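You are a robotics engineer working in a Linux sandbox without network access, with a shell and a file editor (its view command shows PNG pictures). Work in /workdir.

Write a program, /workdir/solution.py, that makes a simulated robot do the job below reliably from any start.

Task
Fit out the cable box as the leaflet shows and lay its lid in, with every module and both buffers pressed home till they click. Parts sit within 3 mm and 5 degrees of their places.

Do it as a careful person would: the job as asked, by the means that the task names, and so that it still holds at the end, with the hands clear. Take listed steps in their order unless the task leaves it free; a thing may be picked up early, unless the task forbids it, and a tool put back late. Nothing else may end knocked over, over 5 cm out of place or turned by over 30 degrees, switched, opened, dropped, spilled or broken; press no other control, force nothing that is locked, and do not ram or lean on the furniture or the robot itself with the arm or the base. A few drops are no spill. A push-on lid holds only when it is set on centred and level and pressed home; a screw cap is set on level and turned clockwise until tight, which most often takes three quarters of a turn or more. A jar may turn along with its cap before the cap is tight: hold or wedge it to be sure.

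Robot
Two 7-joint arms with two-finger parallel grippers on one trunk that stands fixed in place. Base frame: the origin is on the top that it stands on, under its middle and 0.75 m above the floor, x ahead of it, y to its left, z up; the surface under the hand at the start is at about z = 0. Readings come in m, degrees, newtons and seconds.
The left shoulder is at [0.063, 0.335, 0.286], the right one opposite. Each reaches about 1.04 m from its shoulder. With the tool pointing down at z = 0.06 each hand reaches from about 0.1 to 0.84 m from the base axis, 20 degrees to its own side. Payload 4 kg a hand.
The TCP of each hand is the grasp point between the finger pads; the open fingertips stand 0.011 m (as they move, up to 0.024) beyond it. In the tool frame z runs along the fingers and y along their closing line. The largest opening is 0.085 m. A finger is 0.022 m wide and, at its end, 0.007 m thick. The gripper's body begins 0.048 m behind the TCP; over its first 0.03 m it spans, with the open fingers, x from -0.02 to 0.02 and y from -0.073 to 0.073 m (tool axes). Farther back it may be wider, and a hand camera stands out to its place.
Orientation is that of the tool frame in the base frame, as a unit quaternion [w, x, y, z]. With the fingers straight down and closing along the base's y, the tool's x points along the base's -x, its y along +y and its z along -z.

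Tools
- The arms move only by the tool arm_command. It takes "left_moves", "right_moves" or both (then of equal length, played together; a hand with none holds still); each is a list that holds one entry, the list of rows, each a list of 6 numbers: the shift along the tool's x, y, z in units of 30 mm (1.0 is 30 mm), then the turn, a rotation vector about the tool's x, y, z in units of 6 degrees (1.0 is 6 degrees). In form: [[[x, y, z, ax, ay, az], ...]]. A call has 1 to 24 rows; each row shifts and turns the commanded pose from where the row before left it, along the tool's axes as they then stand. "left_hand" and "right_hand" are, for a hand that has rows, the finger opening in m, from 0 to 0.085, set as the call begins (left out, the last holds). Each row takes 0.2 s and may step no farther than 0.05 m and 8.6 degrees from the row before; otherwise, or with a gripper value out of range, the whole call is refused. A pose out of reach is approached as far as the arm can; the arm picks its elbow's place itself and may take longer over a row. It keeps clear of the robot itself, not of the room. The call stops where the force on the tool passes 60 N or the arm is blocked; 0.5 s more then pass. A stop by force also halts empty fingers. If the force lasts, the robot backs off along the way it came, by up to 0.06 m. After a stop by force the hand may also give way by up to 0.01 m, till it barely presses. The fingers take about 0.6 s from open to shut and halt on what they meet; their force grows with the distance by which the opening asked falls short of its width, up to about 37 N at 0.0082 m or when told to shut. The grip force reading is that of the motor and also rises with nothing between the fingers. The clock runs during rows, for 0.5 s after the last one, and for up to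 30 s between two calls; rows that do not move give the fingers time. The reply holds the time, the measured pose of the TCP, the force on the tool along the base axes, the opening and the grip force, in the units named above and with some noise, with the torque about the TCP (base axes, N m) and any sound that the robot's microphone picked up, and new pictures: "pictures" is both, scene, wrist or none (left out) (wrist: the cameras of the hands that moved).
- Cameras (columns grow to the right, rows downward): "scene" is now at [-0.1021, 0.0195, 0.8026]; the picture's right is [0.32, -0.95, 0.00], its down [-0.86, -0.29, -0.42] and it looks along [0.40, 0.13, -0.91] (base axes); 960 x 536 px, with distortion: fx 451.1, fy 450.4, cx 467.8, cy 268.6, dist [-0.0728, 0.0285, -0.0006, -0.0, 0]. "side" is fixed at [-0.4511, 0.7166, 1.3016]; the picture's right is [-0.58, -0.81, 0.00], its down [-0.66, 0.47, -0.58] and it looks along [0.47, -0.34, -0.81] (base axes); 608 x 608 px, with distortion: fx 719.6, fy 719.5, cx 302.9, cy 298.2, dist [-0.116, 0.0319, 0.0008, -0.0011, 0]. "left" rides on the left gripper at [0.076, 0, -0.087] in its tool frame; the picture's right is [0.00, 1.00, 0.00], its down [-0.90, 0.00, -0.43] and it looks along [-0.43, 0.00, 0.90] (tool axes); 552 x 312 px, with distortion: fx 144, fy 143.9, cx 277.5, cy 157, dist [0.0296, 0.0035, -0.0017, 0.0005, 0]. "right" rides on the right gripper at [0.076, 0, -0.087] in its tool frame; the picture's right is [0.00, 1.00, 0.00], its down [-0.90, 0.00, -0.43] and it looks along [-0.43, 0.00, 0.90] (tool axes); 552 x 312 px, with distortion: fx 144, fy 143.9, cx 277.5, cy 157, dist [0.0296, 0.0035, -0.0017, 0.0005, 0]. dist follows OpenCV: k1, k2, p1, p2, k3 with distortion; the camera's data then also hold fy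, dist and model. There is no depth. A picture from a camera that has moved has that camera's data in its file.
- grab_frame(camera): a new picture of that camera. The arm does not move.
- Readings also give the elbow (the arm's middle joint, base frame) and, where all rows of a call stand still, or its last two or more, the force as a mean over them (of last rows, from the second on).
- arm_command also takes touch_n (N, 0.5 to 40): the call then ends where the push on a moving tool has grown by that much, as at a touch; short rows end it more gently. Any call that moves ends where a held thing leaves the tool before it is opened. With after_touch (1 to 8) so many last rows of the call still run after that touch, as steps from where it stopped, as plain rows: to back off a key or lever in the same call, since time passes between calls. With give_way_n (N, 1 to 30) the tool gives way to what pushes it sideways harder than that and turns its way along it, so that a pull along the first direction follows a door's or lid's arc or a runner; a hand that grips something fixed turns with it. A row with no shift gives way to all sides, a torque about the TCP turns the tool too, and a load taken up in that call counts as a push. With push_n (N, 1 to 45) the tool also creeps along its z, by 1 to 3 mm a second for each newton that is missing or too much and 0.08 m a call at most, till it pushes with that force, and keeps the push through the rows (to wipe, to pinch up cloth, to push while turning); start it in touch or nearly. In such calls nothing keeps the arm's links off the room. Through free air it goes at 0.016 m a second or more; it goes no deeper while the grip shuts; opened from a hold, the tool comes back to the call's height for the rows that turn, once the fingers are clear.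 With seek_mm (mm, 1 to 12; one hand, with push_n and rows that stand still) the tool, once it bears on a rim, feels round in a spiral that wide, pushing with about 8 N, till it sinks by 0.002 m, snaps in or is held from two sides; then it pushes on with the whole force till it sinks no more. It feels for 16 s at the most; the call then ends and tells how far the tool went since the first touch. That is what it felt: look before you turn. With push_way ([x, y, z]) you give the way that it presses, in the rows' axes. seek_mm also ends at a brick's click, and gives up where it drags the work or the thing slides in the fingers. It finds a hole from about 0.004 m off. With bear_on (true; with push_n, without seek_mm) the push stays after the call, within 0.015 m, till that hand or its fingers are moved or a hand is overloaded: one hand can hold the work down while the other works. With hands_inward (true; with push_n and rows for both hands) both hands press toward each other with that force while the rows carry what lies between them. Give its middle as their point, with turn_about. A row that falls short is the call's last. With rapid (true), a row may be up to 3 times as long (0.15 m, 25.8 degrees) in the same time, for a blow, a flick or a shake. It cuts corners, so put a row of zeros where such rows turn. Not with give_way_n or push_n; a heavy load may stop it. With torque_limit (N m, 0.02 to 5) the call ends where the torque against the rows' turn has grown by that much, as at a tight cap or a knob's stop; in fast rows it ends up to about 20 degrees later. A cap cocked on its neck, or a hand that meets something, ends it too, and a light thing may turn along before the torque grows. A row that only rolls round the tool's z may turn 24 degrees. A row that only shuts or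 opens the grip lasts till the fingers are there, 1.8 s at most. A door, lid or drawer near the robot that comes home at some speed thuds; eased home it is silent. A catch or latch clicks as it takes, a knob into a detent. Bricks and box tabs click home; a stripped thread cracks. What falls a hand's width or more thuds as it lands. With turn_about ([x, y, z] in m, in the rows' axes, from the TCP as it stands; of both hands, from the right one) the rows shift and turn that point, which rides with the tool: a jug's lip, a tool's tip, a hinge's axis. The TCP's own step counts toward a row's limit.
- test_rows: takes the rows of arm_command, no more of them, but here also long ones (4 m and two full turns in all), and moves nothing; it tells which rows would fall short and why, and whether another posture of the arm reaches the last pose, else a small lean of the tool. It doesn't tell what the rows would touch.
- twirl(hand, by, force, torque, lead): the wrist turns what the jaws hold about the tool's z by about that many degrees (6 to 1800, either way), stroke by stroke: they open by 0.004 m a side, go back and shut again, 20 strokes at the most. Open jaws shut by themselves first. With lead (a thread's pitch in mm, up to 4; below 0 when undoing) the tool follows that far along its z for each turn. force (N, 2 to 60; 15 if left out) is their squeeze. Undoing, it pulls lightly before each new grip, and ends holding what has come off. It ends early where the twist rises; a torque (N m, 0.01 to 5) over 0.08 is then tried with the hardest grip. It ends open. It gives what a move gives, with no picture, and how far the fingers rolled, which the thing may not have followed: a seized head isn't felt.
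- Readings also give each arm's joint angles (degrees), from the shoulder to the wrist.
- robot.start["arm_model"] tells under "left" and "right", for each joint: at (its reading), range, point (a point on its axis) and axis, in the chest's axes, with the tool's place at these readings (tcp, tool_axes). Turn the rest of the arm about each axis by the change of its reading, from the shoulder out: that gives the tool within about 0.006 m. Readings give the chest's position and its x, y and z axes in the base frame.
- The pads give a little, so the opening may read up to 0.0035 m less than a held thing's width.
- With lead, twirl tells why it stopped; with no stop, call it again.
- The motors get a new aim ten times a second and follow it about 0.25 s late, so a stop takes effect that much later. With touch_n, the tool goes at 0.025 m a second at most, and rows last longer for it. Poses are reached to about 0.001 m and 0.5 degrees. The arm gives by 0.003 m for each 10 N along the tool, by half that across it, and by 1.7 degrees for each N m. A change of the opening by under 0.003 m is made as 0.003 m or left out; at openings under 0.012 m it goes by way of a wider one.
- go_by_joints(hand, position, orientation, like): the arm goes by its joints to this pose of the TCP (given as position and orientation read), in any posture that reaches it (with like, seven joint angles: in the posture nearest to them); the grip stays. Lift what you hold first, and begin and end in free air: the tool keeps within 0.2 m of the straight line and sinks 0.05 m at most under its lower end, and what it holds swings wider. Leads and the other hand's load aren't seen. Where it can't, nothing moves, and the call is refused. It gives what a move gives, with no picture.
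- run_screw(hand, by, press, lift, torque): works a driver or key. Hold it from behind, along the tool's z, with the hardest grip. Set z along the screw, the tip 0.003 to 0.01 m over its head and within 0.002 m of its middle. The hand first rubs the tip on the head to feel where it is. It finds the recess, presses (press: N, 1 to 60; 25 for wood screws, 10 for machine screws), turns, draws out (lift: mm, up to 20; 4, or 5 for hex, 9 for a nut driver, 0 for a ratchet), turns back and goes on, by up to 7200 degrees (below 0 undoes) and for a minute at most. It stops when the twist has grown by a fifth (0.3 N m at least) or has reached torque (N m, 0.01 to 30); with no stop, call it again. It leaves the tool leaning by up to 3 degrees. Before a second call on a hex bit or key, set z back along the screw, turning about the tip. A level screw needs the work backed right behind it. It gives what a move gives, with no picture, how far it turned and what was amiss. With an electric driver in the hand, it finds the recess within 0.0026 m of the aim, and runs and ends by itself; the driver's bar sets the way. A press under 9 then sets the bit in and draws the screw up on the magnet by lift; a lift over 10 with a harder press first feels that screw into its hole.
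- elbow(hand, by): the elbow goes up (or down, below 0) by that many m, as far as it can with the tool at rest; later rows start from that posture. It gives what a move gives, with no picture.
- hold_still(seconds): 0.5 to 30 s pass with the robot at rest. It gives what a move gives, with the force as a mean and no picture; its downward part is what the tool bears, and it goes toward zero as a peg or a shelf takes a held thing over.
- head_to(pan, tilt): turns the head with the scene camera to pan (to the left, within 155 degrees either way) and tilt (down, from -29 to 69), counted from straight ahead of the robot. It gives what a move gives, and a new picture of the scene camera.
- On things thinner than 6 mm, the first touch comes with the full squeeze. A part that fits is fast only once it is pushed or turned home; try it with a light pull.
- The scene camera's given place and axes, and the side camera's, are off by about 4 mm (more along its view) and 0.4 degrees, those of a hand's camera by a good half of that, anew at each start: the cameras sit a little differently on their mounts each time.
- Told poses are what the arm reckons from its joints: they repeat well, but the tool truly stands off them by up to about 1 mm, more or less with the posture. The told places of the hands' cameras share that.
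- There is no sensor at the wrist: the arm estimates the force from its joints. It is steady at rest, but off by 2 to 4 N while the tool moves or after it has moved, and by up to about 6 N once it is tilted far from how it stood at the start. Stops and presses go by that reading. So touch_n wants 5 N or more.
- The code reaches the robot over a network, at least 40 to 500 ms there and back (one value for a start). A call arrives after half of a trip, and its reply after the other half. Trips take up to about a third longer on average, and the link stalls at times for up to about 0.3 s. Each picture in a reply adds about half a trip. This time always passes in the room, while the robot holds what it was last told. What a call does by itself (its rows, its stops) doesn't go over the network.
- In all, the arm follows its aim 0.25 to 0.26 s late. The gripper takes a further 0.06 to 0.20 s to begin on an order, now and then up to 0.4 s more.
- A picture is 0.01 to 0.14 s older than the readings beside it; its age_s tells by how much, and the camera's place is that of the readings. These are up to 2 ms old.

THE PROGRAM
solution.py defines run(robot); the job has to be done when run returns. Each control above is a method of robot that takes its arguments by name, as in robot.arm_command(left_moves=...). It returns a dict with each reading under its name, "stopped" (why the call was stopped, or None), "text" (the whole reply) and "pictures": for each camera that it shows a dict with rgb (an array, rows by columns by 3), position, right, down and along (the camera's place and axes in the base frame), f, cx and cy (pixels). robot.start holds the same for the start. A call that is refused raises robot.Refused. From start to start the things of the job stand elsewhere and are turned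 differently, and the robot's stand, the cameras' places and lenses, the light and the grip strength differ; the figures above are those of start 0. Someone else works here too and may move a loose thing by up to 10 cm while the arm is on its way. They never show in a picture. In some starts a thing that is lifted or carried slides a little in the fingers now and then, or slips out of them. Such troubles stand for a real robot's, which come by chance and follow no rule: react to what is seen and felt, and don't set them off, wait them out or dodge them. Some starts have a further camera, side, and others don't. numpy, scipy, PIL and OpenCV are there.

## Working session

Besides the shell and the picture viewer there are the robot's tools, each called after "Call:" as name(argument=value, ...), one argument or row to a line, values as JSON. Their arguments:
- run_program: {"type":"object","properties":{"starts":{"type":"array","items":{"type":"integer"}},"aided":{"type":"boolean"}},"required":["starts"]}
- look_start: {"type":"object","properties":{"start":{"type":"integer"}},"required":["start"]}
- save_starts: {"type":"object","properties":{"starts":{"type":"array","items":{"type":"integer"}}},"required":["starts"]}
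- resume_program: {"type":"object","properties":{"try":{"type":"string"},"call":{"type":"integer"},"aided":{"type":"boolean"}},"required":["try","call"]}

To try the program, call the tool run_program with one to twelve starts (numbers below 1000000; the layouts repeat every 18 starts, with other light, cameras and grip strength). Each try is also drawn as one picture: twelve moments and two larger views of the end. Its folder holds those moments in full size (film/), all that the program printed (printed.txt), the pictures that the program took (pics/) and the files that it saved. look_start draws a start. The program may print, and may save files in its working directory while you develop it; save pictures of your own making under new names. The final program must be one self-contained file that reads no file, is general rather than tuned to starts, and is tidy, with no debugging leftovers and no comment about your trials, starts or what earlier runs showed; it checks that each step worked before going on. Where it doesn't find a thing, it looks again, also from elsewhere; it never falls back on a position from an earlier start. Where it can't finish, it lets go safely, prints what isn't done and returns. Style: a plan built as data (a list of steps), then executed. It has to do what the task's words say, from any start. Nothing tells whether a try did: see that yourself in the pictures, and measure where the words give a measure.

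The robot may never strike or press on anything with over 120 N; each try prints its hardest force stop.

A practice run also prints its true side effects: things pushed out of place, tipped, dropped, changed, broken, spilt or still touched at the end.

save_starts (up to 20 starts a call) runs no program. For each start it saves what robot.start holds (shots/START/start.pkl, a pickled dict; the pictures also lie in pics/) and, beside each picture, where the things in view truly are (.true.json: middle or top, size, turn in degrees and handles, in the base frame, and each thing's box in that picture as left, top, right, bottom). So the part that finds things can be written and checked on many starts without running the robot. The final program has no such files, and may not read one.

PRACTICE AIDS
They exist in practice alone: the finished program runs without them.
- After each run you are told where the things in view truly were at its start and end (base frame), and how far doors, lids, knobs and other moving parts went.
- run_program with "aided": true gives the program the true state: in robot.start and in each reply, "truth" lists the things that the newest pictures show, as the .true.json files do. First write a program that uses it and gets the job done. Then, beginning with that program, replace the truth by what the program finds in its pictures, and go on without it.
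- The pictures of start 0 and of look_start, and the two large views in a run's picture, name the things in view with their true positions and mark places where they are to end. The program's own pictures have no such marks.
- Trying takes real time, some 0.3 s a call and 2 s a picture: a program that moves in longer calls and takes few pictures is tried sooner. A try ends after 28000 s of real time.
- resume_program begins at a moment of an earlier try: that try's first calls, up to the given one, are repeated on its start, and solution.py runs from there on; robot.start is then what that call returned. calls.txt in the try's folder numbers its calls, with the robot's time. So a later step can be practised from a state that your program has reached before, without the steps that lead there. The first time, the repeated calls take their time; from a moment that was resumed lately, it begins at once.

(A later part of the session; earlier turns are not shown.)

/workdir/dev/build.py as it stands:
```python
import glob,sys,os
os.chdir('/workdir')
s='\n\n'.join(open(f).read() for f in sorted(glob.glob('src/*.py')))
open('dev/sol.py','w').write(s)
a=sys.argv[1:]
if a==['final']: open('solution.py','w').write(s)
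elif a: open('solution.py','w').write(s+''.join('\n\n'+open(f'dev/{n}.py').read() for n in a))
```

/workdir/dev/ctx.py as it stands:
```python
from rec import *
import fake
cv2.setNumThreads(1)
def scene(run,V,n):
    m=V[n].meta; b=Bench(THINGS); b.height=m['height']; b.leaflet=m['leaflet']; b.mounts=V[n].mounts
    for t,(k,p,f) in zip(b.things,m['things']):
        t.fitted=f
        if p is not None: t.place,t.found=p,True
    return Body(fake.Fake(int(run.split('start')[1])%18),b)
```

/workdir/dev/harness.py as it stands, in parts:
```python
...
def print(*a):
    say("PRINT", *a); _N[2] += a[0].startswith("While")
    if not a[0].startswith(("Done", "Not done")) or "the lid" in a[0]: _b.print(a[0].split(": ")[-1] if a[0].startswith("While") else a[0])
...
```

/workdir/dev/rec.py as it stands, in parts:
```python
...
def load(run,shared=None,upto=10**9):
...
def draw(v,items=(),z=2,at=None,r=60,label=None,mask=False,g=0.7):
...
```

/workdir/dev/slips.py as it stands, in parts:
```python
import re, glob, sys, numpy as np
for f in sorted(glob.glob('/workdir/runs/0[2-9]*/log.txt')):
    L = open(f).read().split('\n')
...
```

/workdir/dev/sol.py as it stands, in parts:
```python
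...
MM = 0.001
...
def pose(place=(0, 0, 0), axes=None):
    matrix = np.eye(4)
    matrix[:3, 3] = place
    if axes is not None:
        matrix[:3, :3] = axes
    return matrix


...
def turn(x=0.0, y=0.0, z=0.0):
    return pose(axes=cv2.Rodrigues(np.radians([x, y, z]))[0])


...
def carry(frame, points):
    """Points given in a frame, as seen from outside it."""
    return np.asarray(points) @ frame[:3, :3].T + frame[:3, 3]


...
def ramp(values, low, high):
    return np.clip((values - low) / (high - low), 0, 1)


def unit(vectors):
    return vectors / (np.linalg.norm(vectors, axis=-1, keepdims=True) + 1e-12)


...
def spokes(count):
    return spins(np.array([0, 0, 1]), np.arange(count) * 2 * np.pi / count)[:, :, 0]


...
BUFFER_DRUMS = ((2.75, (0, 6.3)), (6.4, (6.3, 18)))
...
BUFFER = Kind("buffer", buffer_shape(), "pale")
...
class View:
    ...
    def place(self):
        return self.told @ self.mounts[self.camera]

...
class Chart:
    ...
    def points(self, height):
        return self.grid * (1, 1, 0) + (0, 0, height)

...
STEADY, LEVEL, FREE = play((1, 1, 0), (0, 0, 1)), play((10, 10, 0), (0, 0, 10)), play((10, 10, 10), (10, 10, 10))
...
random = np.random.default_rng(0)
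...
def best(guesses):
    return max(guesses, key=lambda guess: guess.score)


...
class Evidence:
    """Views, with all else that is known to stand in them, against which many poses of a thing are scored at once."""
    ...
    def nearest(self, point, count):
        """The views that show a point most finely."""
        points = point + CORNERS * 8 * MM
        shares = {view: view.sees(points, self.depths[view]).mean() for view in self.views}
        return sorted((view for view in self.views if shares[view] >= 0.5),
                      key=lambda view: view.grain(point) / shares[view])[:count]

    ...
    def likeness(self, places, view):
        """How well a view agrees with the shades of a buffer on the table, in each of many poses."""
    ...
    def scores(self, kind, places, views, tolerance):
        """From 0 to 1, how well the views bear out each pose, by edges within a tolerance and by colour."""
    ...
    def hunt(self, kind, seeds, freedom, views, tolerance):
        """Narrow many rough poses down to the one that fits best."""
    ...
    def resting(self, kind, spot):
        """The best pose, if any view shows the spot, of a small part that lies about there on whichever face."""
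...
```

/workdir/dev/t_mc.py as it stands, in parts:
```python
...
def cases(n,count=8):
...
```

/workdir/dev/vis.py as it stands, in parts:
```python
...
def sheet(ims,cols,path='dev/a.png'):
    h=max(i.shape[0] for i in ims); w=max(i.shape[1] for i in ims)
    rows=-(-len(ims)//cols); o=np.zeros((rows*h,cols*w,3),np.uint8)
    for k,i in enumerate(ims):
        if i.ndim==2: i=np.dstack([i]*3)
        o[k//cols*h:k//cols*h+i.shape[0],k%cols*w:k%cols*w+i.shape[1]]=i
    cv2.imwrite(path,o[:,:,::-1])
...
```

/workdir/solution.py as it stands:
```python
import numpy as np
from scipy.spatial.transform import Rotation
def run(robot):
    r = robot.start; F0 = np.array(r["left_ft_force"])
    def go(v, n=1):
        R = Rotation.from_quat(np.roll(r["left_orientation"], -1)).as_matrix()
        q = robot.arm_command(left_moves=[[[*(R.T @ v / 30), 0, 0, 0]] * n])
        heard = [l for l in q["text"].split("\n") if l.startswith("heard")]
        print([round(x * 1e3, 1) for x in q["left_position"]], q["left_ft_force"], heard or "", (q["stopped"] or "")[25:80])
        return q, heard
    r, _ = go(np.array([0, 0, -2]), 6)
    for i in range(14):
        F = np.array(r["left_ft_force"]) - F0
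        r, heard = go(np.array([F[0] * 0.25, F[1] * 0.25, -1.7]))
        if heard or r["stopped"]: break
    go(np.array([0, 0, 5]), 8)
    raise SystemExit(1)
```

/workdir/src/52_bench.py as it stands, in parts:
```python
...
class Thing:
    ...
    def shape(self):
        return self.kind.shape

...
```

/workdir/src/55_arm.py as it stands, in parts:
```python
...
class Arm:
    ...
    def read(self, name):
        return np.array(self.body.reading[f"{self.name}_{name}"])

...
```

View /workdir/dev/a.png

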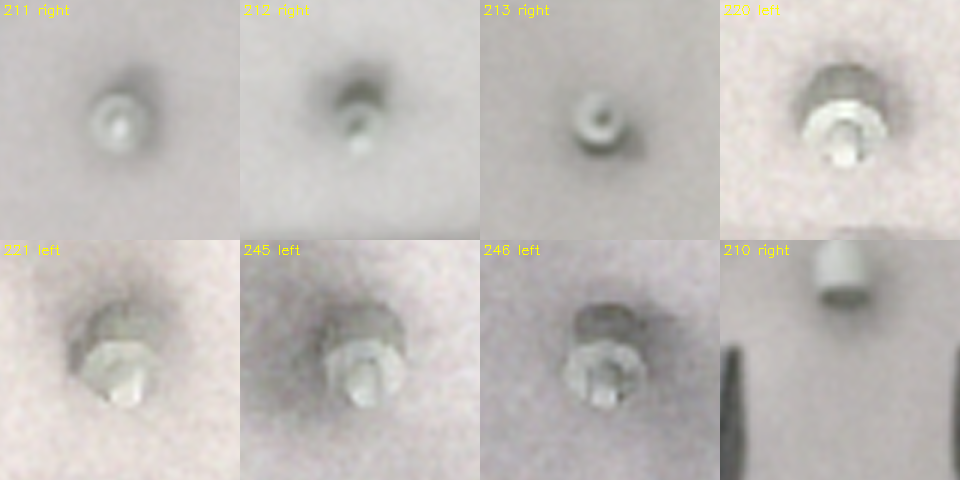

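```bash
cd /workdir && python - <<'E'
import re, glob, numpy as np
from collections import defaultdict
D=defaultdict(list)
for f in sorted(glob.glob('runs/0[2-9]*/log.txt')):
    r=f.split('/')[1]
    if r<'022': continue
    for i,l in enumerate(open(f)):
        m=re.match(r' note buffer \(([-\d.]+) ([-\d.]+) ([-\d.]+) \| yaw \S+ tilt ([\d.]+)\) sup \S+ shown 0 score ([\d.]+) (\w+)',l)
        if m:
            D[(float(m.group(4))>45, m.group(6))].append((float(m.group(5)),r,i+1,m.group(1),m.group(2)))
for k,v in D.items():
    s=np.array([x[0] for x in v]); print('lying' if k[0] else 'upright',k[1],len(s),np.percentile(s,[0,2,10,50,90,98,100]).round(2))
print(sorted(D[(False,'ok')])[:12])
print(sorted(D[(True,'ok')])[:12])
print(sorted(D[(False,'REJECTED')])[-8:])
print(sorted(D[(True,'REJECTED')])[-14:])
E
```

```text
lying ok 442 [0.43 0.48 0.58 0.71 0.84 0.88 0.92]
lying REJECTED 115 [0.13 0.13 0.19 0.28 0.42 0.45 0.46]
upright REJECTED 8 [0.18 0.19 0.22 0.29 0.41 0.44 0.45]
upright ok 9 [0.45 0.46 0.48 0.56 0.63 0.65 0.65]
[(0.45, '036_start81', 1119, '284.6', '375.8'), (0.49, '025_start63', 697, '284.4', '375.5'), (0.55, '025_start63', 95, '284.8', '375.4'), (0.55, '025_start63', 704, '283.8', '376.3'), (0.56, '025_start63', 677, '284.8', '375.8'), (0.58, '036_start81', 103, '283.9', '375.9'), (0.62, '036_start81', 1112, '284.5', '375.6'), (0.63, '036_start81', 1091, '284.1', '375.4'), (0.65, '024_start45', 102, '284.7', '375.7')]
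[(0.43, '034_start75', 781, '693.8', '9.9'), (0.44, '036_start84', 1691, '399.9', '-302.6'), (0.45, '034_start75', 770, '700.8', '1.6'), (0.46, '022_start28', 875, '-217.3', '91.9'), (0.46, '036_start82', 106, '112.7', '-63.9'), (0.46, '037_start89', 714, '106.0', '-267.7'), (0.47, '036_start84', 1308, '309.8', '-382.3'), (0.48, '025_start57', 99, '-19.3', '127.3'), (0.48, '034_start75', 89, '-49.0', '204.3'), (0.48, '036_start84', 1684, '399.1', '-303.7'), (0.48, '037_start87', 815, '370.1', '-69.9'), (0.5, '034_start75', 762, '695.2', '16.1')]
[(0.18, '023_start42', 146, '117.5', '-43.1'), (0.23, '036_start82', 157, '272.9', '-30.0'), (0.25, '025_start63', 688, '285.7', '376.3'), (0.28, '037_start93', 87, '-71.7', '184.1'), (0.3, '037_start89', 102, '53.4', '539.9'), (0.33, '036_start81', 1103, '284.4', '375.7'), (0.39, '037_start95', 1424, '394.5', '-26.8'), (0.45, '037_start95', 1319, '394.7', '-26.4')]
[(0.42, '025_start63', 87, '760.6', '-114.8'), (0.42, '036_start84', 1115, '147.3', '-296.2'), (0.42, '036_start84', 1188, '285.6', '-404.4'), (0.42, '036_start84', 1214, '237.3', '-447.4'), (0.42, '036_start84', 1582, '424.6', '-280.3'), (0.43, '036_start84', 1079, '751.0', '60.3'), (0.43, '036_start84', 1295, '388.4', '-311.8'), (0.43, '036_start84', 1371, '746.8', '63.4'), (0.44, '024_start60', 121, '-23.5', '-102.6'), (0.44, '036_start84', 1595, '755.3', '57.8'), (0.45, '036_start80', 100, '772.9', '-281.3'), (0.45, '036_start84', 1102, '238.0', '-446.5'), (0.45, '036_start84', 1509, '422.2', '332.6'), (0.46, '036_start84', 1488, '748.9', '62.0')]
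```

```bash
cd /workdir/dev && cat rec.py | head -40; sed -n 1,75p ../src/30_view.py; du -sh ../runs; df -h /workdir | tail -1; ls ../runs/*/views.pkl | wc -l
```

```text
from sol import *
import pickle,glob,vis
def P(T):
    if T is None: return "None"
    return "(%.1f %.1f %.1f | yaw %.1f tilt %.1f)" % (*T[:3, 3] * 1000, wrapped(heading(T[:, 1]) - 90), np.degrees(np.arccos(np.clip(T[2, 2], -1, 1))))
def load(run,shared=None,upto=10**9):
    d=sorted(glob.glob(f'/workdir/runs/*{run}'))[-1]; out=[]
    with open(d+'/views.pkl','rb') as f:
        while len(out)<upto:
            try: a,meta=pickle.load(f)
            except EOFError: break
            v=View.__new__(View); v.__dict__.update(a); v.meta=meta
            if 'robot' in a: v.robot=Solids(a['robot'])
            else: v.robot=MAST+joined(hand_solids(meta['openings'][h]).moved(meta['tools'][h]) for h in HANDS)
            v.mounts=shared if shared is not None else defaultdict(pose,v.mounts); out.append(v)
    return out
def draw(v,items=(),z=2,at=None,r=60,label=None,mask=False,g=0.7):
    im=vis.enh(v.rgb,g)
    if mask:
        m=cv2.resize((v.robot_depths<8).astype(np.uint8),None,fx=4,fy=4,interpolation=cv2.INTER_NEAREST)[2:,2:]; m=np.pad(m,((0,8),(0,8)))[:im.shape[0],:im.shape[1]]>0; im[m]=im[m]*0.6+np.array([0,90,0])
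    o=np.zeros(2) if at is None else v.pixels(np.array([at]))[0]-r
    size=(im.shape[1]*z,im.shape[0]*z) if at is None else (2*r*z,2*r*z)
    im=cv2.warpAffine(im,np.array([[z,0,-z*o[0]],[0,z,-z*o[1]]],float),tuple(map(int,size)),flags=cv2.INTER_CUBIC)
    for it in items:
        shape,place=it[:2]
        if place is None: continue
        e=shape.edges[shape.showing(within(place,v.eye),shape.edges)]
        if len(e):
            for u in (v.pixels(carry(place,e[:,0]))-o)*z: 
                if 0<=u[0]<size[0]-1 and 0<=u[1]<size[1]-1: im[int(round(u[1])),int(round(u[0]))]=it[2] if len(it)>2 else (255,0,255)
    cv2.putText(im,f'{v.number} {v.camera}' if label is None else str(label),(3,14),0,0.45,(255,255,0),1)
    return im
KINDS={k.name:k for k in (BOX,FRAME,LID,SWITCH,CHARGER,HOLDER,SOCKET,GROMMET,DATA,BUFFER)}
# ---------------------------------------------------------------- pictures

DEPTH_STEP = 4


class View:
    """One picture, with its camera's place and with the robot as it stood in it."""

    def __init__(self, camera, picture, mounts, robot):
        self.camera, self.rgb, self.mounts = camera, picture["rgb"], mounts
        self.told = pose(picture["position"], np.transpose([picture["right"], picture["down"], picture["along"]]))
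        self.focal = np.array([picture["f"], picture.get("fy", picture["f"])])
        self.centre = np.array([picture["cx"], picture["cy"]])
        self.distortion = np.array(picture.get("dist", np.zeros(5)), float)
        self.robot = Solids((place, half, radius + MM) for place, half, radius in robot.parts)

    @property
    def place(self):
        return self.told @ self.mounts[self.camera]

    @property
    def eye(self):
        return self.place[:3, 3]

    def pixels(self, points):
        x, y, depth = np.moveaxis(within(self.place, points).astype(np.float32), -1, 0)
        depth = np.maximum(depth, 1e-6)
        x, y = np.clip(x / depth, -4, 4), np.clip(y / depth, -4, 4)
        k1, k2, p1, p2, k3, fx, fy, cx, cy = np.concatenate([self.distortion, self.focal, self.centre]).tolist()
        square = x * x + y * y
        scale = 1 + square * (k1 + square * (k2 + square * k3)) + 2 * (p1 * y + p2 * x)
        return np.stack([fx * (x * scale + p2 * square) + cx, fy * (y * scale + p1 * square) + cy], -1)

    def grain(self, points):
        """The size of a pixel at these points."""
        return np.linalg.norm(np.asarray(points) - self.eye, axis=-1) / self.focal[0]

    def depths(self, solids):
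        """A coarse picture of the distance to the solids."""
        rows, columns = np.mgrid[:self.rgb.shape[0]:DEPTH_STEP, :self.rgb.shape[1]:DEPTH_STEP]
        bent = (np.stack([columns, rows], -1) - self.centre) / self.focal
        straight = cv2.undistortPoints(bent.reshape(-1, 1, 2), np.eye(3), self.distortion).reshape(bent.shape)
        rays = unit(np.dstack([straight, np.ones(rows.shape)])) @ self.place[:3, :3].T
        depths = np.minimum(solids.reach(self.eye, rays), 9).astype(np.float32)
        depths[[0, -1]] = depths[:, [0, -1]] = 0
        return depths

    @cached_property
    def robot_depths(self):
        return cv2.erode(self.depths(self.robot), np.ones((3, 3)))

    def frames(self, points):
        pixels = self.pixels(points)
        return ((pixels > 4) & (pixels < np.array(self.rgb.shape[1::-1]) - 5)).all(-1)

    def sees(self, points, depths=None, pixels=None):
        """Whether the points lie in the picture, and before the robot or whatever the depths show."""
        depths = self.robot_depths if depths is None else depths
        pixels = self.pixels(points) if pixels is None else pixels
        return ((points - self.eye) ** 2).sum(-1) < sample(depths, pixels / DEPTH_STEP, cv2.INTER_NEAREST) ** 2

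    def shades(self):
        return np.log(cv2.GaussianBlur(self.rgb.astype(np.float32), (0, 0), 0.7) + 12)

    @cached_property
    def ridges(self):
        return ridges(self.shades())

    @cached_property
    def noise(self):
        """The step in colour that the picture's grain alone may bring about."""
        smooth = cv2.blur(self.rgb.astype(np.float32), (1, 3))
        return 2 + 2 * float(np.percentile(np.linalg.norm(smooth[:, 2:] - smooth[:, :-2], axis=2), 35))


9.9G	../runs
/dev/vda        252G   13G   70G  15% /
85
```

```bash
cd /workdir/dev && python build.py && cat > t_bufset.py <<'E'
from ctx import *
import re, glob, os
rng=np.random.default_rng(1); cases=[]
for f in sorted(glob.glob('/workdir/runs/0[2-9]*/log.txt')):
    r=f.split('/')[-2]
    if r<'023' or not os.path.exists(f.replace('log.txt','views.pkl')): continue
    vs=[]; todo=[]; L=open(f).read().split('\n')
    for i,l in enumerate(L):
        if l.startswith('   view'): vs.append(int(l.split()[1]))
        m=re.match(r' note buffer \(([-\d.]+) ([-\d.]+) ([-\d.]+) \| yaw (\S+) tilt ([\d.]+)\) sup \S+ shown 0 score ([\d.]+) (\w+)',l)
        if m and vs:
            x,y,z,yaw,tilt,s=map(float,m.groups()[:6]); ok=m.group(7)=='ok'
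            if tilt<45 or (not ok and s>0.27) or (ok and (s<0.57 or rng.random()<0.1)): todo.append((i+1,vs[-3:],x,y,yaw,tilt,s,ok))
        if l.startswith(' note buffer') : vs=[]
    if not todo: continue
    V=load(r,upto=max(t[1][-1] for t in todo)+1)
    for i,ns,x,y,yaw,tilt,s,ok in todo:
        body=scene(r,V,ns[-1]); b=body.bench
        p=pose((x/1e3,y/1e3,b.height))@turn(z=yaw)@(turn(y=90) if tilt>45 else pose()); spot=carry(p,(0,0,.009*(tilt>45))); spot[2]=b.height+.007
        th=min((t for t in b.things if t.kind is BUFFER),key=lambda t: np.linalg.norm(t.middle-spot) if t.found else 0.05)
        views=[V[n] for n in ns if np.linalg.norm(V[n].eye-spot)<0.23][-2:]
        if not views: continue
        ev=Evidence(body,views,th)
        if not ev.nearest(spot,3): continue
        for v in ev.views:
            v.crop=draw(v,[],3,spot,20,label='%d'%len(cases)); v.robot_depths; v.__dict__.pop('ridges',None); v.meta=None; ev.tints[v]=ev.tints[v].astype('f2')
        cases.append(dict(run=r,line=i,ev=ev,spot=spot,up=tilt<45,score=s,ok=ok))
    del V
print(len(cases)); pickle.dump(cases,open('bufset.pkl','wb'))
ims=[c['ev'].views[0].crop for c in cases if not c['ok']]; vis.sheet(ims,12,'a.png')
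E
time OMP_NUM_THREADS=1 python t_bufset.py; ls -la bufset.pkl
```

```text
133
-rw-r--r-- 1 agent agent 391823256 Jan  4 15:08 bufset.pkl
real	0m10.799s
user	0m6.707s
sys	0m2.420s
```

View /workdir/dev/a.png

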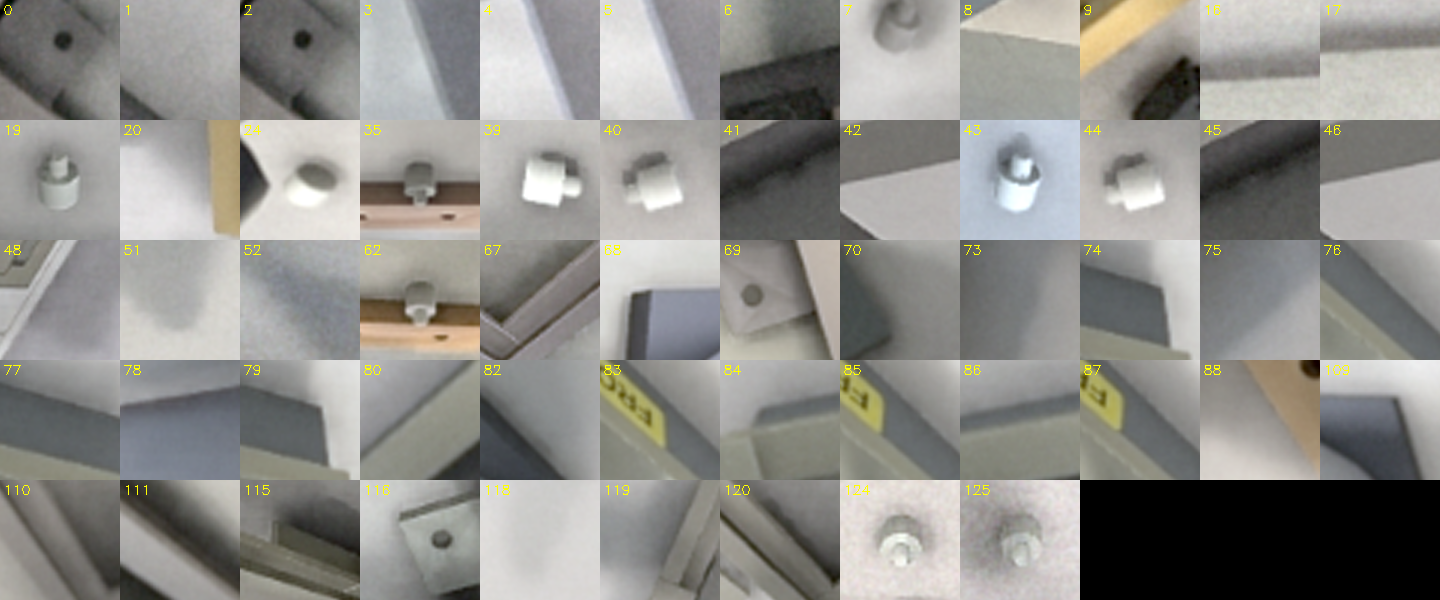

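```bash
cd /workdir/dev && OMP_NUM_THREADS=1 python - <<'E'
from ctx import *
cases=pickle.load(open('bufset.pkl','rb'))
vis.sheet([c['ev'].views[0].crop for c in cases if c['ok']],13,'a.png')
print([(i,c['run'],c['score']) for i,c in enumerate(cases) if i in (7,19,24,35,39,40,43,44,62)])
E
```

```text
[(7, '023_start42', 0.29), (19, '024_start53', 0.34), (24, '024_start60', 0.44), (35, '025_start63', 0.25), (39, '034_start73', 0.31), (40, '034_start73', 0.37), (43, '034_start73', 0.32), (44, '034_start73', 0.35), (62, '036_start81', 0.33)]
```

View /workdir/dev/a.png

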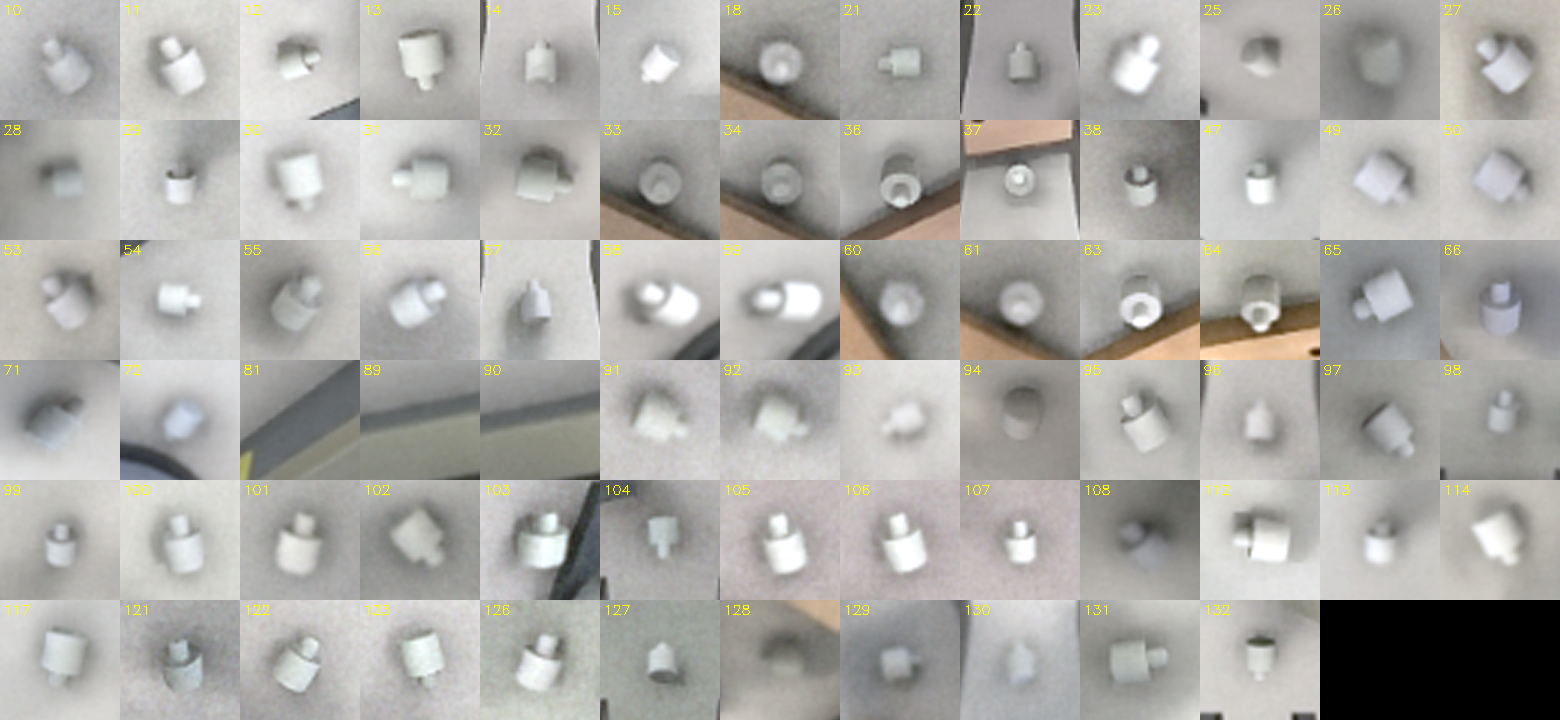

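```bash
cd /workdir/dev && cat > t_buf.py <<'E'
from ctx import *
import sol, sys, time
cases=pickle.load(open('bufset.pkl','rb'))
TRUE={7,19,24,35,39,40,43,44,62,124,125}; FALSE={81,89,90}
def shades2(LIGHTS, soft):
  def buffer_shades(axes, points, sight):
    axes = axes[:, None].astype("f")
    offsets = points.astype("f") + axes * 9 * MM
    rise, along = axes @ sight.astype("f") + 1e-6, np.einsum("nij,nij->ni", offsets, axes)
    across, run = offsets - along[..., None] * axes, sight.astype("f") - rise[..., None] * axes
    pace = (run ** 2).sum(2) + 1e-6
    passing = -np.einsum("nij,nij->ni", across, run) / pace
    miss = np.einsum("nij,nij->ni", across, across) - passing ** 2 * pace
    offsets -= axes * 12 * MM
    ground = offsets - sight.astype("f") * (offsets[..., 2:] + 6 * MM) / np.float32(sight[2])
    L=np.array([l[1] for l in LIGHTS],'f'); side=np.array([l[0] for l in LIGHTS],'f')
    g=ground[...,None,:2]+L[:,:2]/L[:,2:]*soft*MM
    shades = 1 - 0.4 * np.minimum((7.5 * MM) ** 2 / ((g*g).sum(-1)+(6*MM)**2), 1)
    nearest = np.full(along.shape, np.inf, "f")
    for (radius, (low, high)), light in zip(BUFFER_DRUMS, (0.95, 1)):
        chord = np.sqrt(np.maximum((radius * MM) ** 2 - miss, 0) / pace)
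        middle, span = ((low + high) / 2 * MM - along) / rise, (high - low) / 2 * MM / np.abs(rise)
        enter = np.maximum(passing - chord, middle - span)
        hit = enter < np.minimum(np.minimum(passing + chord, middle + span), nearest)
        normals = np.where((enter > middle - span)[...,None], (across + enter[...,None] * run) / (radius * MM), -np.sign(rise)[...,None] * axes)
        shades[hit] = light*(side+normals[hit]@L.T)
        nearest = np.where(hit, enter, nearest)
    return np.log(np.moveaxis(shades,-1,0))
  return buffer_shades
base=[(0.85,(0,0,.35)),(0.7,(0,0,.2)),(0.7,(0,0,.08))]
def ring(side,h,v,n): return [(side,(h*s[0],h*s[1],v)) for s in spokes(n)]
V={'0':None,'a':shades2(base+ring(.85,.25,.25,8),4),'b':shades2(base+[(1.0,(0,0,.2)),(.85,(0,0,.2))]+ring(.95,.3,.3,6)+ring(.8,.12,.2,6),4),
   'c':shades2(base+ring(.9,.25,.25,6),6),'d':shades2(base+ring(.9,.25,.25,6),2)}
for name in sys.argv[1:]:
    if V[name]: sol.buffer_shades=V[name]
    out=[]; t=time.time()
    for i,c in enumerate(cases):
        ev=c['ev']; keep=dict(ev.tints)
        for v in ev.views: ev.tints[v]=ev.tints[v].astype('f')
        g=ev.resting(BUFFER,c['spot'])[0]; vs=ev.nearest(c['spot'],3)
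        ev.faint=lambda k,p: False; ev.decoys=[]
        e=ev.scores(BUFFER,g.place[None],vs,MM)[0]; del ev.faint; ev.fields={}; ev.tints=keep
        for v in ev.views: v.__dict__.pop('ridges',None)
        out.append((i,(c['ok'] and i not in FALSE) or i in TRUE,g.score,e,g.place))
    pickle.dump(out,open(f'buf_{name}.pkl','wb'))
    for what,f in (('ncc',lambda o:o[2]),('edge',lambda o:o[3]),('mix',lambda o:np.sqrt(o[2]*max(o[3],0)))):
        print(name,what,'%.0fs'%(time.time()-t),'true low',[(o[0],round(float(f(o)),2)) for o in sorted((o for o in out if o[1]),key=f)[:9]],'\n     false high',[(o[0],round(float(f(o)),2)) for o in sorted((o for o in out if not o[1]),key=f)[-7:]])
E
(OMP_NUM_THREADS=1 python t_buf.py 0 c > o1.txt 2>&1 &) ; OMP_NUM_THREADS=1 python t_buf.py a > o2.txt 2>&1; sleep 60; cat o1.txt o2.txt
```

```text
a ncc 201s true low [(35, 0.25), (62, 0.33), (125, 0.42), (39, 0.43), (64, 0.45), (43, 0.45), (124, 0.46), (44, 0.47), (40, 0.47)] 
     false high [(84, 0.52), (77, 0.54), (110, 0.59), (67, 0.6), (78, 0.6), (120, 0.65), (20, 0.73)]
a edge 201s true low [(128, 0.02), (25, 0.04), (108, 0.07), (12, 0.09), (94, 0.1), (40, 0.11), (24, 0.12), (44, 0.13), (32, 0.13)] 
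     false high [(67, 0.08), (109, 0.08), (20, 0.1), (2, 0.1), (120, 0.11), (88, 0.14), (116, 0.15)]
a mix 201s true low [(128, 0.14), (25, 0.16), (108, 0.2), (40, 0.23), (12, 0.24), (94, 0.24), (44, 0.25), (35, 0.26), (66, 0.29)] 
     false high [(109, 0.18), (2, 0.18), (67, 0.22), (116, 0.25), (88, 0.25), (120, 0.26), (20, 0.27)]
```

```bash
cd /workdir/dev && sleep 20; cat o1.txt
```

```text
0 ncc 96s true low [(39, 0.31), (43, 0.32), (19, 0.34), (44, 0.35), (40, 0.37), (125, 0.39), (62, 0.39), (35, 0.41), (64, 0.45)] 
     false high [(89, 0.47), (8, 0.51), (77, 0.55), (120, 0.55), (110, 0.59), (67, 0.6), (78, 0.6)]
0 edge 96s true low [(62, 0.01), (94, 0.02), (128, 0.05), (35, 0.06), (12, 0.06), (25, 0.11), (57, 0.12), (108, 0.12), (40, 0.13)] 
     false high [(51, 0.08), (119, 0.08), (20, 0.09), (84, 0.11), (0, 0.15), (2, 0.18), (116, 0.21)]
0 mix 96s true low [(62, 0.05), (94, 0.1), (35, 0.16), (12, 0.19), (128, 0.2), (40, 0.22), (43, 0.22), (44, 0.25), (57, 0.25)] 
     false high [(80, 0.19), (20, 0.19), (84, 0.2), (67, 0.21), (0, 0.22), (2, 0.24), (116, 0.27)]
c ncc 181s true low [(35, 0.25), (62, 0.33), (125, 0.41), (43, 0.42), (39, 0.45), (124, 0.45), (64, 0.45), (44, 0.47), (40, 0.47)] 
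     false high [(86, 0.52), (77, 0.52), (110, 0.58), (67, 0.6), (78, 0.6), (120, 0.65), (20, 0.71)]
c edge 181s true low [(25, -0.01), (128, 0.06), (12, 0.09), (94, 0.1), (40, 0.12), (44, 0.12), (108, 0.13), (54, 0.15), (32, 0.15)] 
     false high [(88, 0.1), (20, 0.1), (0, 0.1), (2, 0.11), (120, 0.11), (86, 0.11), (116, 0.15)]
c mix 181s true low [(25, 0.0), (128, 0.2), (12, 0.21), (94, 0.23), (40, 0.23), (44, 0.24), (35, 0.26), (108, 0.28), (66, 0.29)] 
     false high [(2, 0.2), (88, 0.21), (67, 0.21), (116, 0.24), (86, 0.24), (120, 0.27), (20, 0.27)]
```

```bash
cd /workdir/dev && OMP_NUM_THREADS=1 python - <<'E'
from ctx import *
cases=pickle.load(open('bufset.pkl','rb')); out=pickle.load(open('buf_a.pkl','rb')); ims=[]
for i in (20,120,78,67,110,77,84,35,62,125,39,64,43,124,40):
    c=cases[i]; p=out[i][4]
    for v in c['ev'].nearest(c['spot'],3): ims.append(draw(v,[(BUFFER.shape,p)],4,carry(p,BUFFER.shape.middle),20,label='%d %.2f'%(i,c['ev'].likeness(p[None],v)[0] if c['ev'].tints.update({v:c['ev'].tints[v].astype('f')}) is None else 0)))
vis.sheet(ims,9,'a.png')
E
```

```text
(no output)
```

View /workdir/dev/a.png

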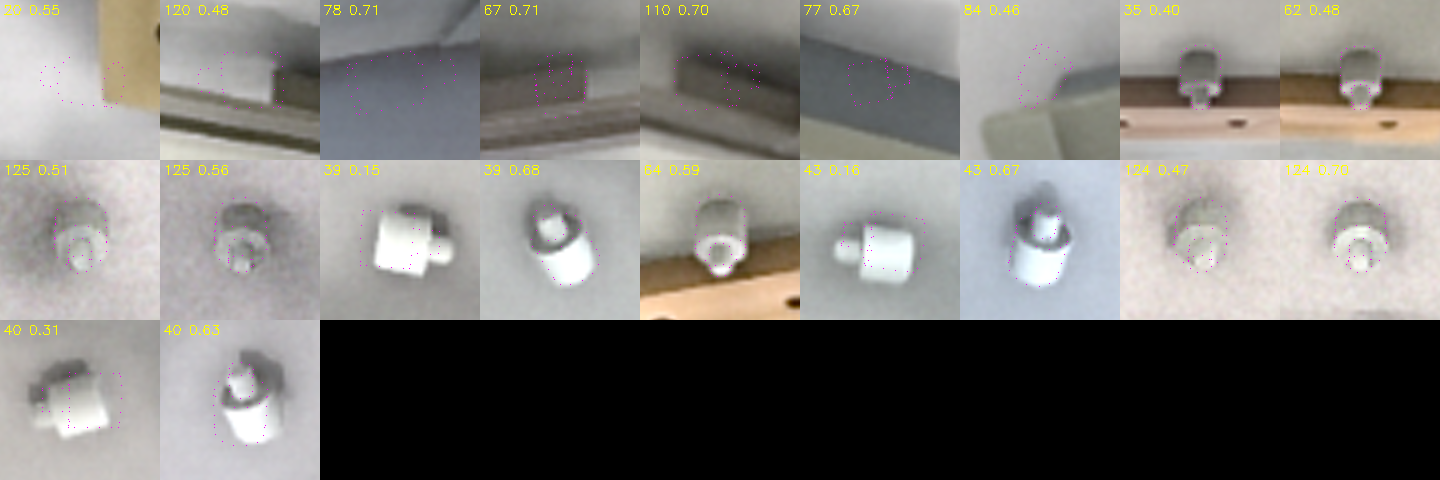

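```bash
cd /workdir/dev && cat > t_buf2.py <<'E'
from ctx import *
import sol, sys, time
cases=pickle.load(open('bufset.pkl','rb')); old=pickle.load(open('buf_0.pkl','rb'))
out=[]; t=time.time()
for i,c in enumerate(cases):
    if i%2!=int(sys.argv[1]): continue
    ev=c['ev']; keep=dict(ev.tints)
    for v in ev.views: ev.tints[v]=ev.tints[v].astype('f')
    ev.faint=lambda k,p: False; vs=ev.nearest(c['spot'],3); m=carry(old[i][4],BUFFER.shape.middle)
    seeds=np.array([pose((m[0]+x*.0025,m[1]+y*.0025,ev.bench.height))@turn(z=yaw) for x,y in itertools.product(range(-2,3),repeat=2) for yaw in range(0,360,15)])
    g=best([ev.hunt(BUFFER,seeds@rest,LEVEL,vs,.0016) for rest in BUFFER.shape.rests])
    ev.fields={}; ev.tints=keep
    for v in ev.views: v.__dict__.pop('ridges',None)
    out.append((i,old[i][1],old[i][2],g.score,g.place,len(vs),np.linalg.norm(g.middle-m),g.place[:3,2]@old[i][4][:3,2]))
pickle.dump(out,open(f'buf_e{sys.argv[1]}.pkl','wb')); print(time.time()-t)
E
(OMP_NUM_THREADS=1 python t_buf2.py 0 &) ; OMP_NUM_THREADS=1 python t_buf2.py 1; sleep 5; python - <<'E'
import pickle
o=pickle.load(open('/workdir/dev/buf_e0.pkl','rb'))+pickle.load(open('/workdir/dev/buf_e1.pkl','rb'))
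f=lambda x:'%d:%.2f/%.2f n%d d%.1f c%.1f'%(x[0],x[2],x[3],x[5],x[6]*1e3,x[7])
print('true low ncc',' | '.join(f(x) for x in sorted((x for x in o if x[1]),key=lambda x:x[2])[:22]))
print('true disagree',' | '.join(f(x) for x in o if x[1] and (x[6]>.0025 or x[7]<.9)))
print('false high edge',' | '.join(f(x) for x in sorted((x for x in o if not x[1]),key=lambda x:-x[3])[:8]))
print('false high ncc',' | '.join(f(x) for x in sorted((x for x in o if not x[1]),key=lambda x:-x[2])[:22]))
E
```

```text
10.545637130737305
11.329773187637329
true low ncc 39:0.31/0.46 n2 d4.1 c1.0 | 43:0.32/0.47 n2 d5.6 c1.0 | 19:0.34/0.42 n2 d1.2 c1.0 | 44:0.35/0.39 n2 d2.5 c-0.6 | 40:0.37/0.40 n2 d2.6 c-0.6 | 125:0.39/0.40 n2 d0.1 c1.0 | 62:0.39/0.51 n1 d3.0 c-0.0 | 35:0.41/0.54 n1 d3.0 c-0.0 | 64:0.45/0.63 n1 d0.9 c1.0 | 124:0.45/0.40 n2 d0.5 c1.0 | 103:0.46/0.41 n2 d1.6 c1.0 | 66:0.46/0.35 n2 d5.0 c-1.0 | 100:0.48/0.36 n2 d1.7 c-0.0 | 49:0.48/0.40 n2 d0.7 c-0.2 | 32:0.48/0.39 n2 d4.7 c1.0 | 97:0.49/0.41 n2 d1.1 c1.0 | 36:0.49/0.61 n2 d0.2 c1.0 | 7:0.50/0.38 n2 d1.8 c1.0 | 50:0.51/0.34 n2 d0.9 c-0.1 | 108:0.51/0.32 n2 d1.2 c0.1 | 123:0.51/0.43 n2 d0.8 c1.0 | 121:0.52/0.42 n2 d0.3 c1.0
true disagree 12:0.54/0.41 n2 d4.5 c0.0 | 14:0.79/0.54 n1 d3.7 c-0.0 | 22:0.72/0.49 n1 d4.4 c-0.0 | 24:0.82/0.44 n1 d4.5 c-0.6 | 28:0.65/0.36 n2 d4.0 c1.0 | 30:0.55/0.35 n2 d4.0 c1.0 | 32:0.48/0.39 n2 d4.7 c1.0 | 40:0.37/0.40 n2 d2.6 c-0.6 | 44:0.35/0.39 n2 d2.5 c-0.6 | 50:0.51/0.34 n2 d0.9 c-0.1 | 54:0.67/0.35 n2 d3.4 c0.3 | 58:0.75/0.40 n2 d2.9 c1.0 | 62:0.39/0.51 n1 d3.0 c-0.0 | 66:0.46/0.35 n2 d5.0 c-1.0 | 94:0.55/0.56 n1 d3.3 c-0.1 | 96:0.87/0.45 n1 d3.8 c-0.0 | 98:0.84/0.56 n1 d5.0 c0.1 | 100:0.48/0.36 n2 d1.7 c-0.0 | 106:0.54/0.37 n2 d6.1 c-0.1 | 108:0.51/0.32 n2 d1.2 c0.1 | 128:0.76/0.43 n1 d9.1 c-0.9 | 130:0.84/0.39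 n1 d2.9 c0.0 | 11:0.58/0.30 n2 d3.5 c-0.8 | 21:0.52/0.39 n2 d6.1 c-1.0 | 25:0.62/0.48 n1 d4.3 c-0.0 | 29:0.61/0.43 n1 d4.2 c0.0 | 31:0.71/0.35 n2 d5.7 c-1.0 | 35:0.41/0.54 n1 d3.0 c-0.0 | 39:0.31/0.46 n2 d4.1 c1.0 | 43:0.32/0.47 n2 d5.6 c1.0 | 47:0.73/0.49 n1 d4.0 c0.0 | 49:0.48/0.40 n2 d0.7 c-0.2 | 53:0.55/0.35 n2 d4.6 c1.0 | 55:0.70/0.38 n2 d4.8 c-0.1 | 57:0.52/0.40 n1 d6.4 c0.0 | 71:0.55/0.38 n2 d4.0 c1.0 | 95:0.70/0.35 n2 d6.8 c0.1 | 99:0.77/0.40 n1 d4.3 c0.0 | 101:0.77/0.44 n2 d6.1 c-1.0 | 105:0.53/0.36 n2 d6.7 c-0.0 | 107:0.85/0.41 n1 d5.8 c0.1 | 113:0.67/0.46 n1 d6.4 c0.1 | 117:0.54/0.39 n2 d4.3 c-0.0
false high edge 88:0.44/0.34 n1 d6.7 c0.1 | 90:0.45/0.32 n1 d2.7 c0.6 | 109:0.39/0.32 n2 d0.5 c0.7 | 116:0.34/0.32 n2 d0.9 c1.0 | 69:0.33/0.30 n2 d7.0 c1.0 | 68:0.31/0.30 n2 d6.5 c-0.0 | 82:0.42/0.28 n1 d4.8 c-0.7 | 80:0.43/0.27 n1 d3.9 c-0.2
false high ncc 78:0.60/0.00 n1 d5.3 c-0.5 | 67:0.60/0.23 n1 d10.7 c-0.3 | 110:0.59/0.26 n1 d10.1 c-0.8 | 120:0.55/0.21 n1 d6.5 c0.3 | 77:0.55/0.25 n1 d4.1 c-0.6 | 8:0.51/0.24 n1 d2.9 c1.0 | 89:0.47/0.23 n1 d6.2 c0.6 | 81:0.47/0.22 n1 d6.8 c-0.5 | 74:0.45/0.18 n2 d5.0 c-0.6 | 90:0.45/0.32 n1 d2.7 c0.6 | 88:0.44/0.34 n1 d6.7 c0.1 | 70:0.43/0.19 n1 d4.2 c0.1 | 80:0.43/0.27 n1 d3.9 c-0.2 | 75:0.43/0.17 n2 d3.5 c0.8 | 86:0.42/0.26 n1 d2.3 c0.6 | 76:0.42/0.21 n2 d3.9 c-0.7 | 82:0.42/0.28 n1 d4.8 c-0.7 | 20:0.42/0.10 n1 d6.0 c-1.0 | 79:0.42/0.19 n2 d4.9 c-0.7 | 83:0.41/0.21 n2 d4.9 c-0.8 | 73:0.41/0.14 n2 d5.1 c0.9 | 52:0.40/0.16 n1 d7.6 c-0.0
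```

```bash
cd /workdir/dev && cat > t_buf3.py <<'E'
from ctx import *
import sol, sys, time
cases=pickle.load(open('bufset.pkl','rb')); old=pickle.load(open('buf_0.pkl','rb'))
E={x[0]:x for x in pickle.load(open('buf_e0.pkl','rb'))+pickle.load(open('buf_e1.pkl','rb'))}
def shades3(LIGHTS, dark, power):
  def buffer_shades(axes, points, sight):
    axes = axes[:, None].astype("f")
    offsets = points.astype("f") + axes * 9 * MM
    rise, along = axes @ sight.astype("f") + 1e-6, np.einsum("nij,nij->ni", offsets, axes)
    across, run = offsets - along[..., None] * axes, sight.astype("f") - rise[..., None] * axes
    pace = (run ** 2).sum(2) + 1e-6
    passing = -np.einsum("nij,nij->ni", across, run) / pace
    miss = np.einsum("nij,nij->ni", across, across) - passing ** 2 * pace
    offsets -= axes * 12 * MM
    ground = offsets - sight.astype("f") * (offsets[..., 2:] + 6 * MM) / np.float32(sight[2])
    side,gain,sun=(np.array([l[k] for l in LIGHTS],'f') for k in range(3)); L=np.array([l[3] for l in LIGHTS],'f')
    g=ground[...,None,:2]+L[:,:2]/L[:,2:]*6*MM
    shades = (1 - 0.4 * np.minimum((7.5 * MM) ** 2 / np.einsum("nij,nij->ni", ground, ground), 1))[...,None]
    shades = shades*(1-sun*dark)+sun*dark*ramp(np.sqrt((g*g).sum(-1)),6.5*MM,9.5*MM)
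    nearest = np.full(along.shape, np.inf, "f")
    for (radius, (low, high)), light in zip(BUFFER_DRUMS, (0.95, 1)):
        chord = np.sqrt(np.maximum((radius * MM) ** 2 - miss, 0) / pace)
        middle, span = ((low + high) / 2 * MM - along) / rise, (high - low) / 2 * MM / np.abs(rise)
        enter = np.maximum(passing - chord, middle - span)
        hit = enter < np.minimum(np.minimum(passing + chord, middle + span), nearest)
        n = np.where((enter > middle - span)[...,None], (across + enter[...,None] * run) / (radius * MM), -np.sign(rise)[...,None] * axes)[hit]
        shades[hit] = light*((side+gain*n[:,2:])*(1-sun*dark)+sun*power*np.maximum(n@L.T,0))
        nearest = np.where(hit, enter, nearest)
    return np.log(np.moveaxis(shades,-1,0))
  return buffer_shades
Z=(0,0,1); base=[(0.85,.35,0,Z),(0.7,.2,0,Z),(0.7,.08,0,Z)]
def ring(n,h): return [(.75,.2,1,unit(np.array([s[0]*h,s[1]*h,1]))) for s in spokes(n)]
V={'0':None,'s':shades3(base+ring(8,.8),.4,.6),'t':shades3(base+ring(6,.8),.3,.55),'u':shades3(base+ring(8,.5),.4,.6)}
for name in sys.argv[1:]:
    if V[name]: sol.buffer_shades=V[name]
    out=[]; t=time.time()
    for i,c in enumerate(cases):
        if old[i][1] and old[i][2]>.6 or not old[i][1] and old[i][2]<.33: continue
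        ev=c['ev']; keep=dict(ev.tints)
        for v in ev.views: ev.tints[v]=ev.tints[v].astype('f')
        g=ev.resting(BUFFER,c['spot'])[0]; vs=ev.nearest(c['spot'],3); m=g.middle
        ev.faint=lambda k,p: False
        seeds=np.array([pose((m[0]+x*.0015,m[1]+y*.0015,ev.bench.height))@turn(z=yaw)@rest for x,y in itertools.product(range(-2,3),repeat=2) for yaw in range(0,360,15) for rest in BUFFER.shape.rests])
        e=ev.scores(BUFFER,seeds,vs,MM).max(); e0=ev.scores(BUFFER,g.place[None],vs,MM)[0]; del ev.faint; ev.fields={}; ev.tints=keep
        for v in ev.views: v.__dict__.pop('ridges',None)
        out.append((i,old[i][1],g.score,e,g.place,len(vs),e0))
    pickle.dump(out,open(f'buf3_{name}.pkl','wb'))
    f=lambda x:'%d:%.2f/%.2f/%.2f n%d'%(x[0],x[2],x[3],x[6],x[5])
    print(name,'%.0fs'%(time.time()-t)); k=lambda x:x[2]+1.5*x[3]
    print(' true low',' | '.join(f(x) for x in sorted((x for x in out if x[1]),key=k)[:10]))
    print(' false high',' | '.join(f(x) for x in sorted((x for x in out if not x[1]),key=k)[::-1][:8]))
E
(OMP_NUM_THREADS=1 python t_buf3.py 0 t > o1.txt 2>&1 &) ; OMP_NUM_THREADS=1 python t_buf3.py s u > o2.txt 2>&1; cat o1.txt o2.txt
```

```text
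0 67s
 true low 44:0.35/0.23/0.18 n2 | 19:0.34/0.24/0.23 n2 | 39:0.31/0.27/0.24 n2 | 43:0.31/0.27/0.16 n2 | 40:0.37/0.26/0.13 n2 | 125:0.39/0.24/0.24 n2 | 66:0.46/0.21/0.16 n2 | 32:0.48/0.21/0.15 n2 | 103:0.46/0.23/0.22 n2 | 49:0.48/0.22/0.20 n2
 false high 78:0.60/0.26/-0.09 n1 | 90:0.45/0.32/-0.02 n1 | 8:0.50/0.24/0.05 n1 | 77:0.55/0.20/0.02 n1 | 67:0.59/0.13/0.02 n1 | 70:0.43/0.23/-0.08 n1 | 80:0.44/0.22/0.06 n1 | 86:0.42/0.23/-0.01 n1
t 116s
 true low 35:0.25/0.33/0.28 n1 | 44:0.43/0.23/0.17 n2 | 62:0.33/0.31/0.28 n1 | 39:0.38/0.28/0.24 n2 | 40:0.45/0.25/0.12 n2 | 43:0.43/0.26/0.14 n2 | 66:0.52/0.21/0.14 n2 | 125:0.48/0.24/0.22 n2 | 19:0.50/0.24/0.22 n2 | 49:0.53/0.23/0.20 n2
 false high 78:0.62/0.29/0.02 n1 | 8:0.55/0.27/0.12 n1 | 86:0.57/0.18/0.05 n1 | 70:0.48/0.23/-0.02 n1 | 80:0.51/0.21/0.05 n1 | 77:0.57/0.17/0.00 n1 | 90:0.54/0.18/-0.00 n1 | 87:0.48/0.22/-0.04 n2
s 132s
 true low 35:0.25/0.33/0.27 n1 | 39:0.38/0.25/0.15 n2 | 62:0.33/0.31/0.26 n1 | 44:0.45/0.23/0.12 n2 | 66:0.51/0.20/0.13 n2 | 43:0.43/0.26/0.14 n2 | 40:0.47/0.25/0.13 n2 | 19:0.51/0.24/0.22 n2 | 125:0.51/0.24/0.22 n2 | 103:0.50/0.24/0.29 n2
 false high 78:0.63/0.29/0.04 n1 | 8:0.61/0.26/0.09 n1 | 80:0.59/0.22/0.06 n1 | 86:0.59/0.18/0.05 n1 | 90:0.58/0.19/-0.01 n1 | 81:0.54/0.21/0.05 n1 | 70:0.47/0.23/-0.02 n1 | 77:0.59/0.15/0.05 n1
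u 129s
 true low 35:0.25/0.33/0.29 n1 | 44:0.42/0.24/0.12 n2 | 39:0.36/0.28/0.23 n2 | 43:0.40/0.26/0.16 n2 | 62:0.33/0.31/0.28 n1 | 103:0.46/0.23/0.23 n2 | 66:0.51/0.20/0.14 n2 | 40:0.43/0.26/0.15 n2 | 105:0.53/0.20/0.18 n2 | 19:0.50/0.24/0.24 n2
 false high 8:0.57/0.23/0.11 n1 | 90:0.48/0.29/-0.03 n1 | 87:0.46/0.24/-0.03 n2 | 80:0.52/0.20/0.07 n1 | 88:0.54/0.18/0.09 n1 | 77:0.56/0.16/-0.05 n1 | 82:0.54/0.17/0.04 n1 | 67:0.59/0.13/0.01 n1
```

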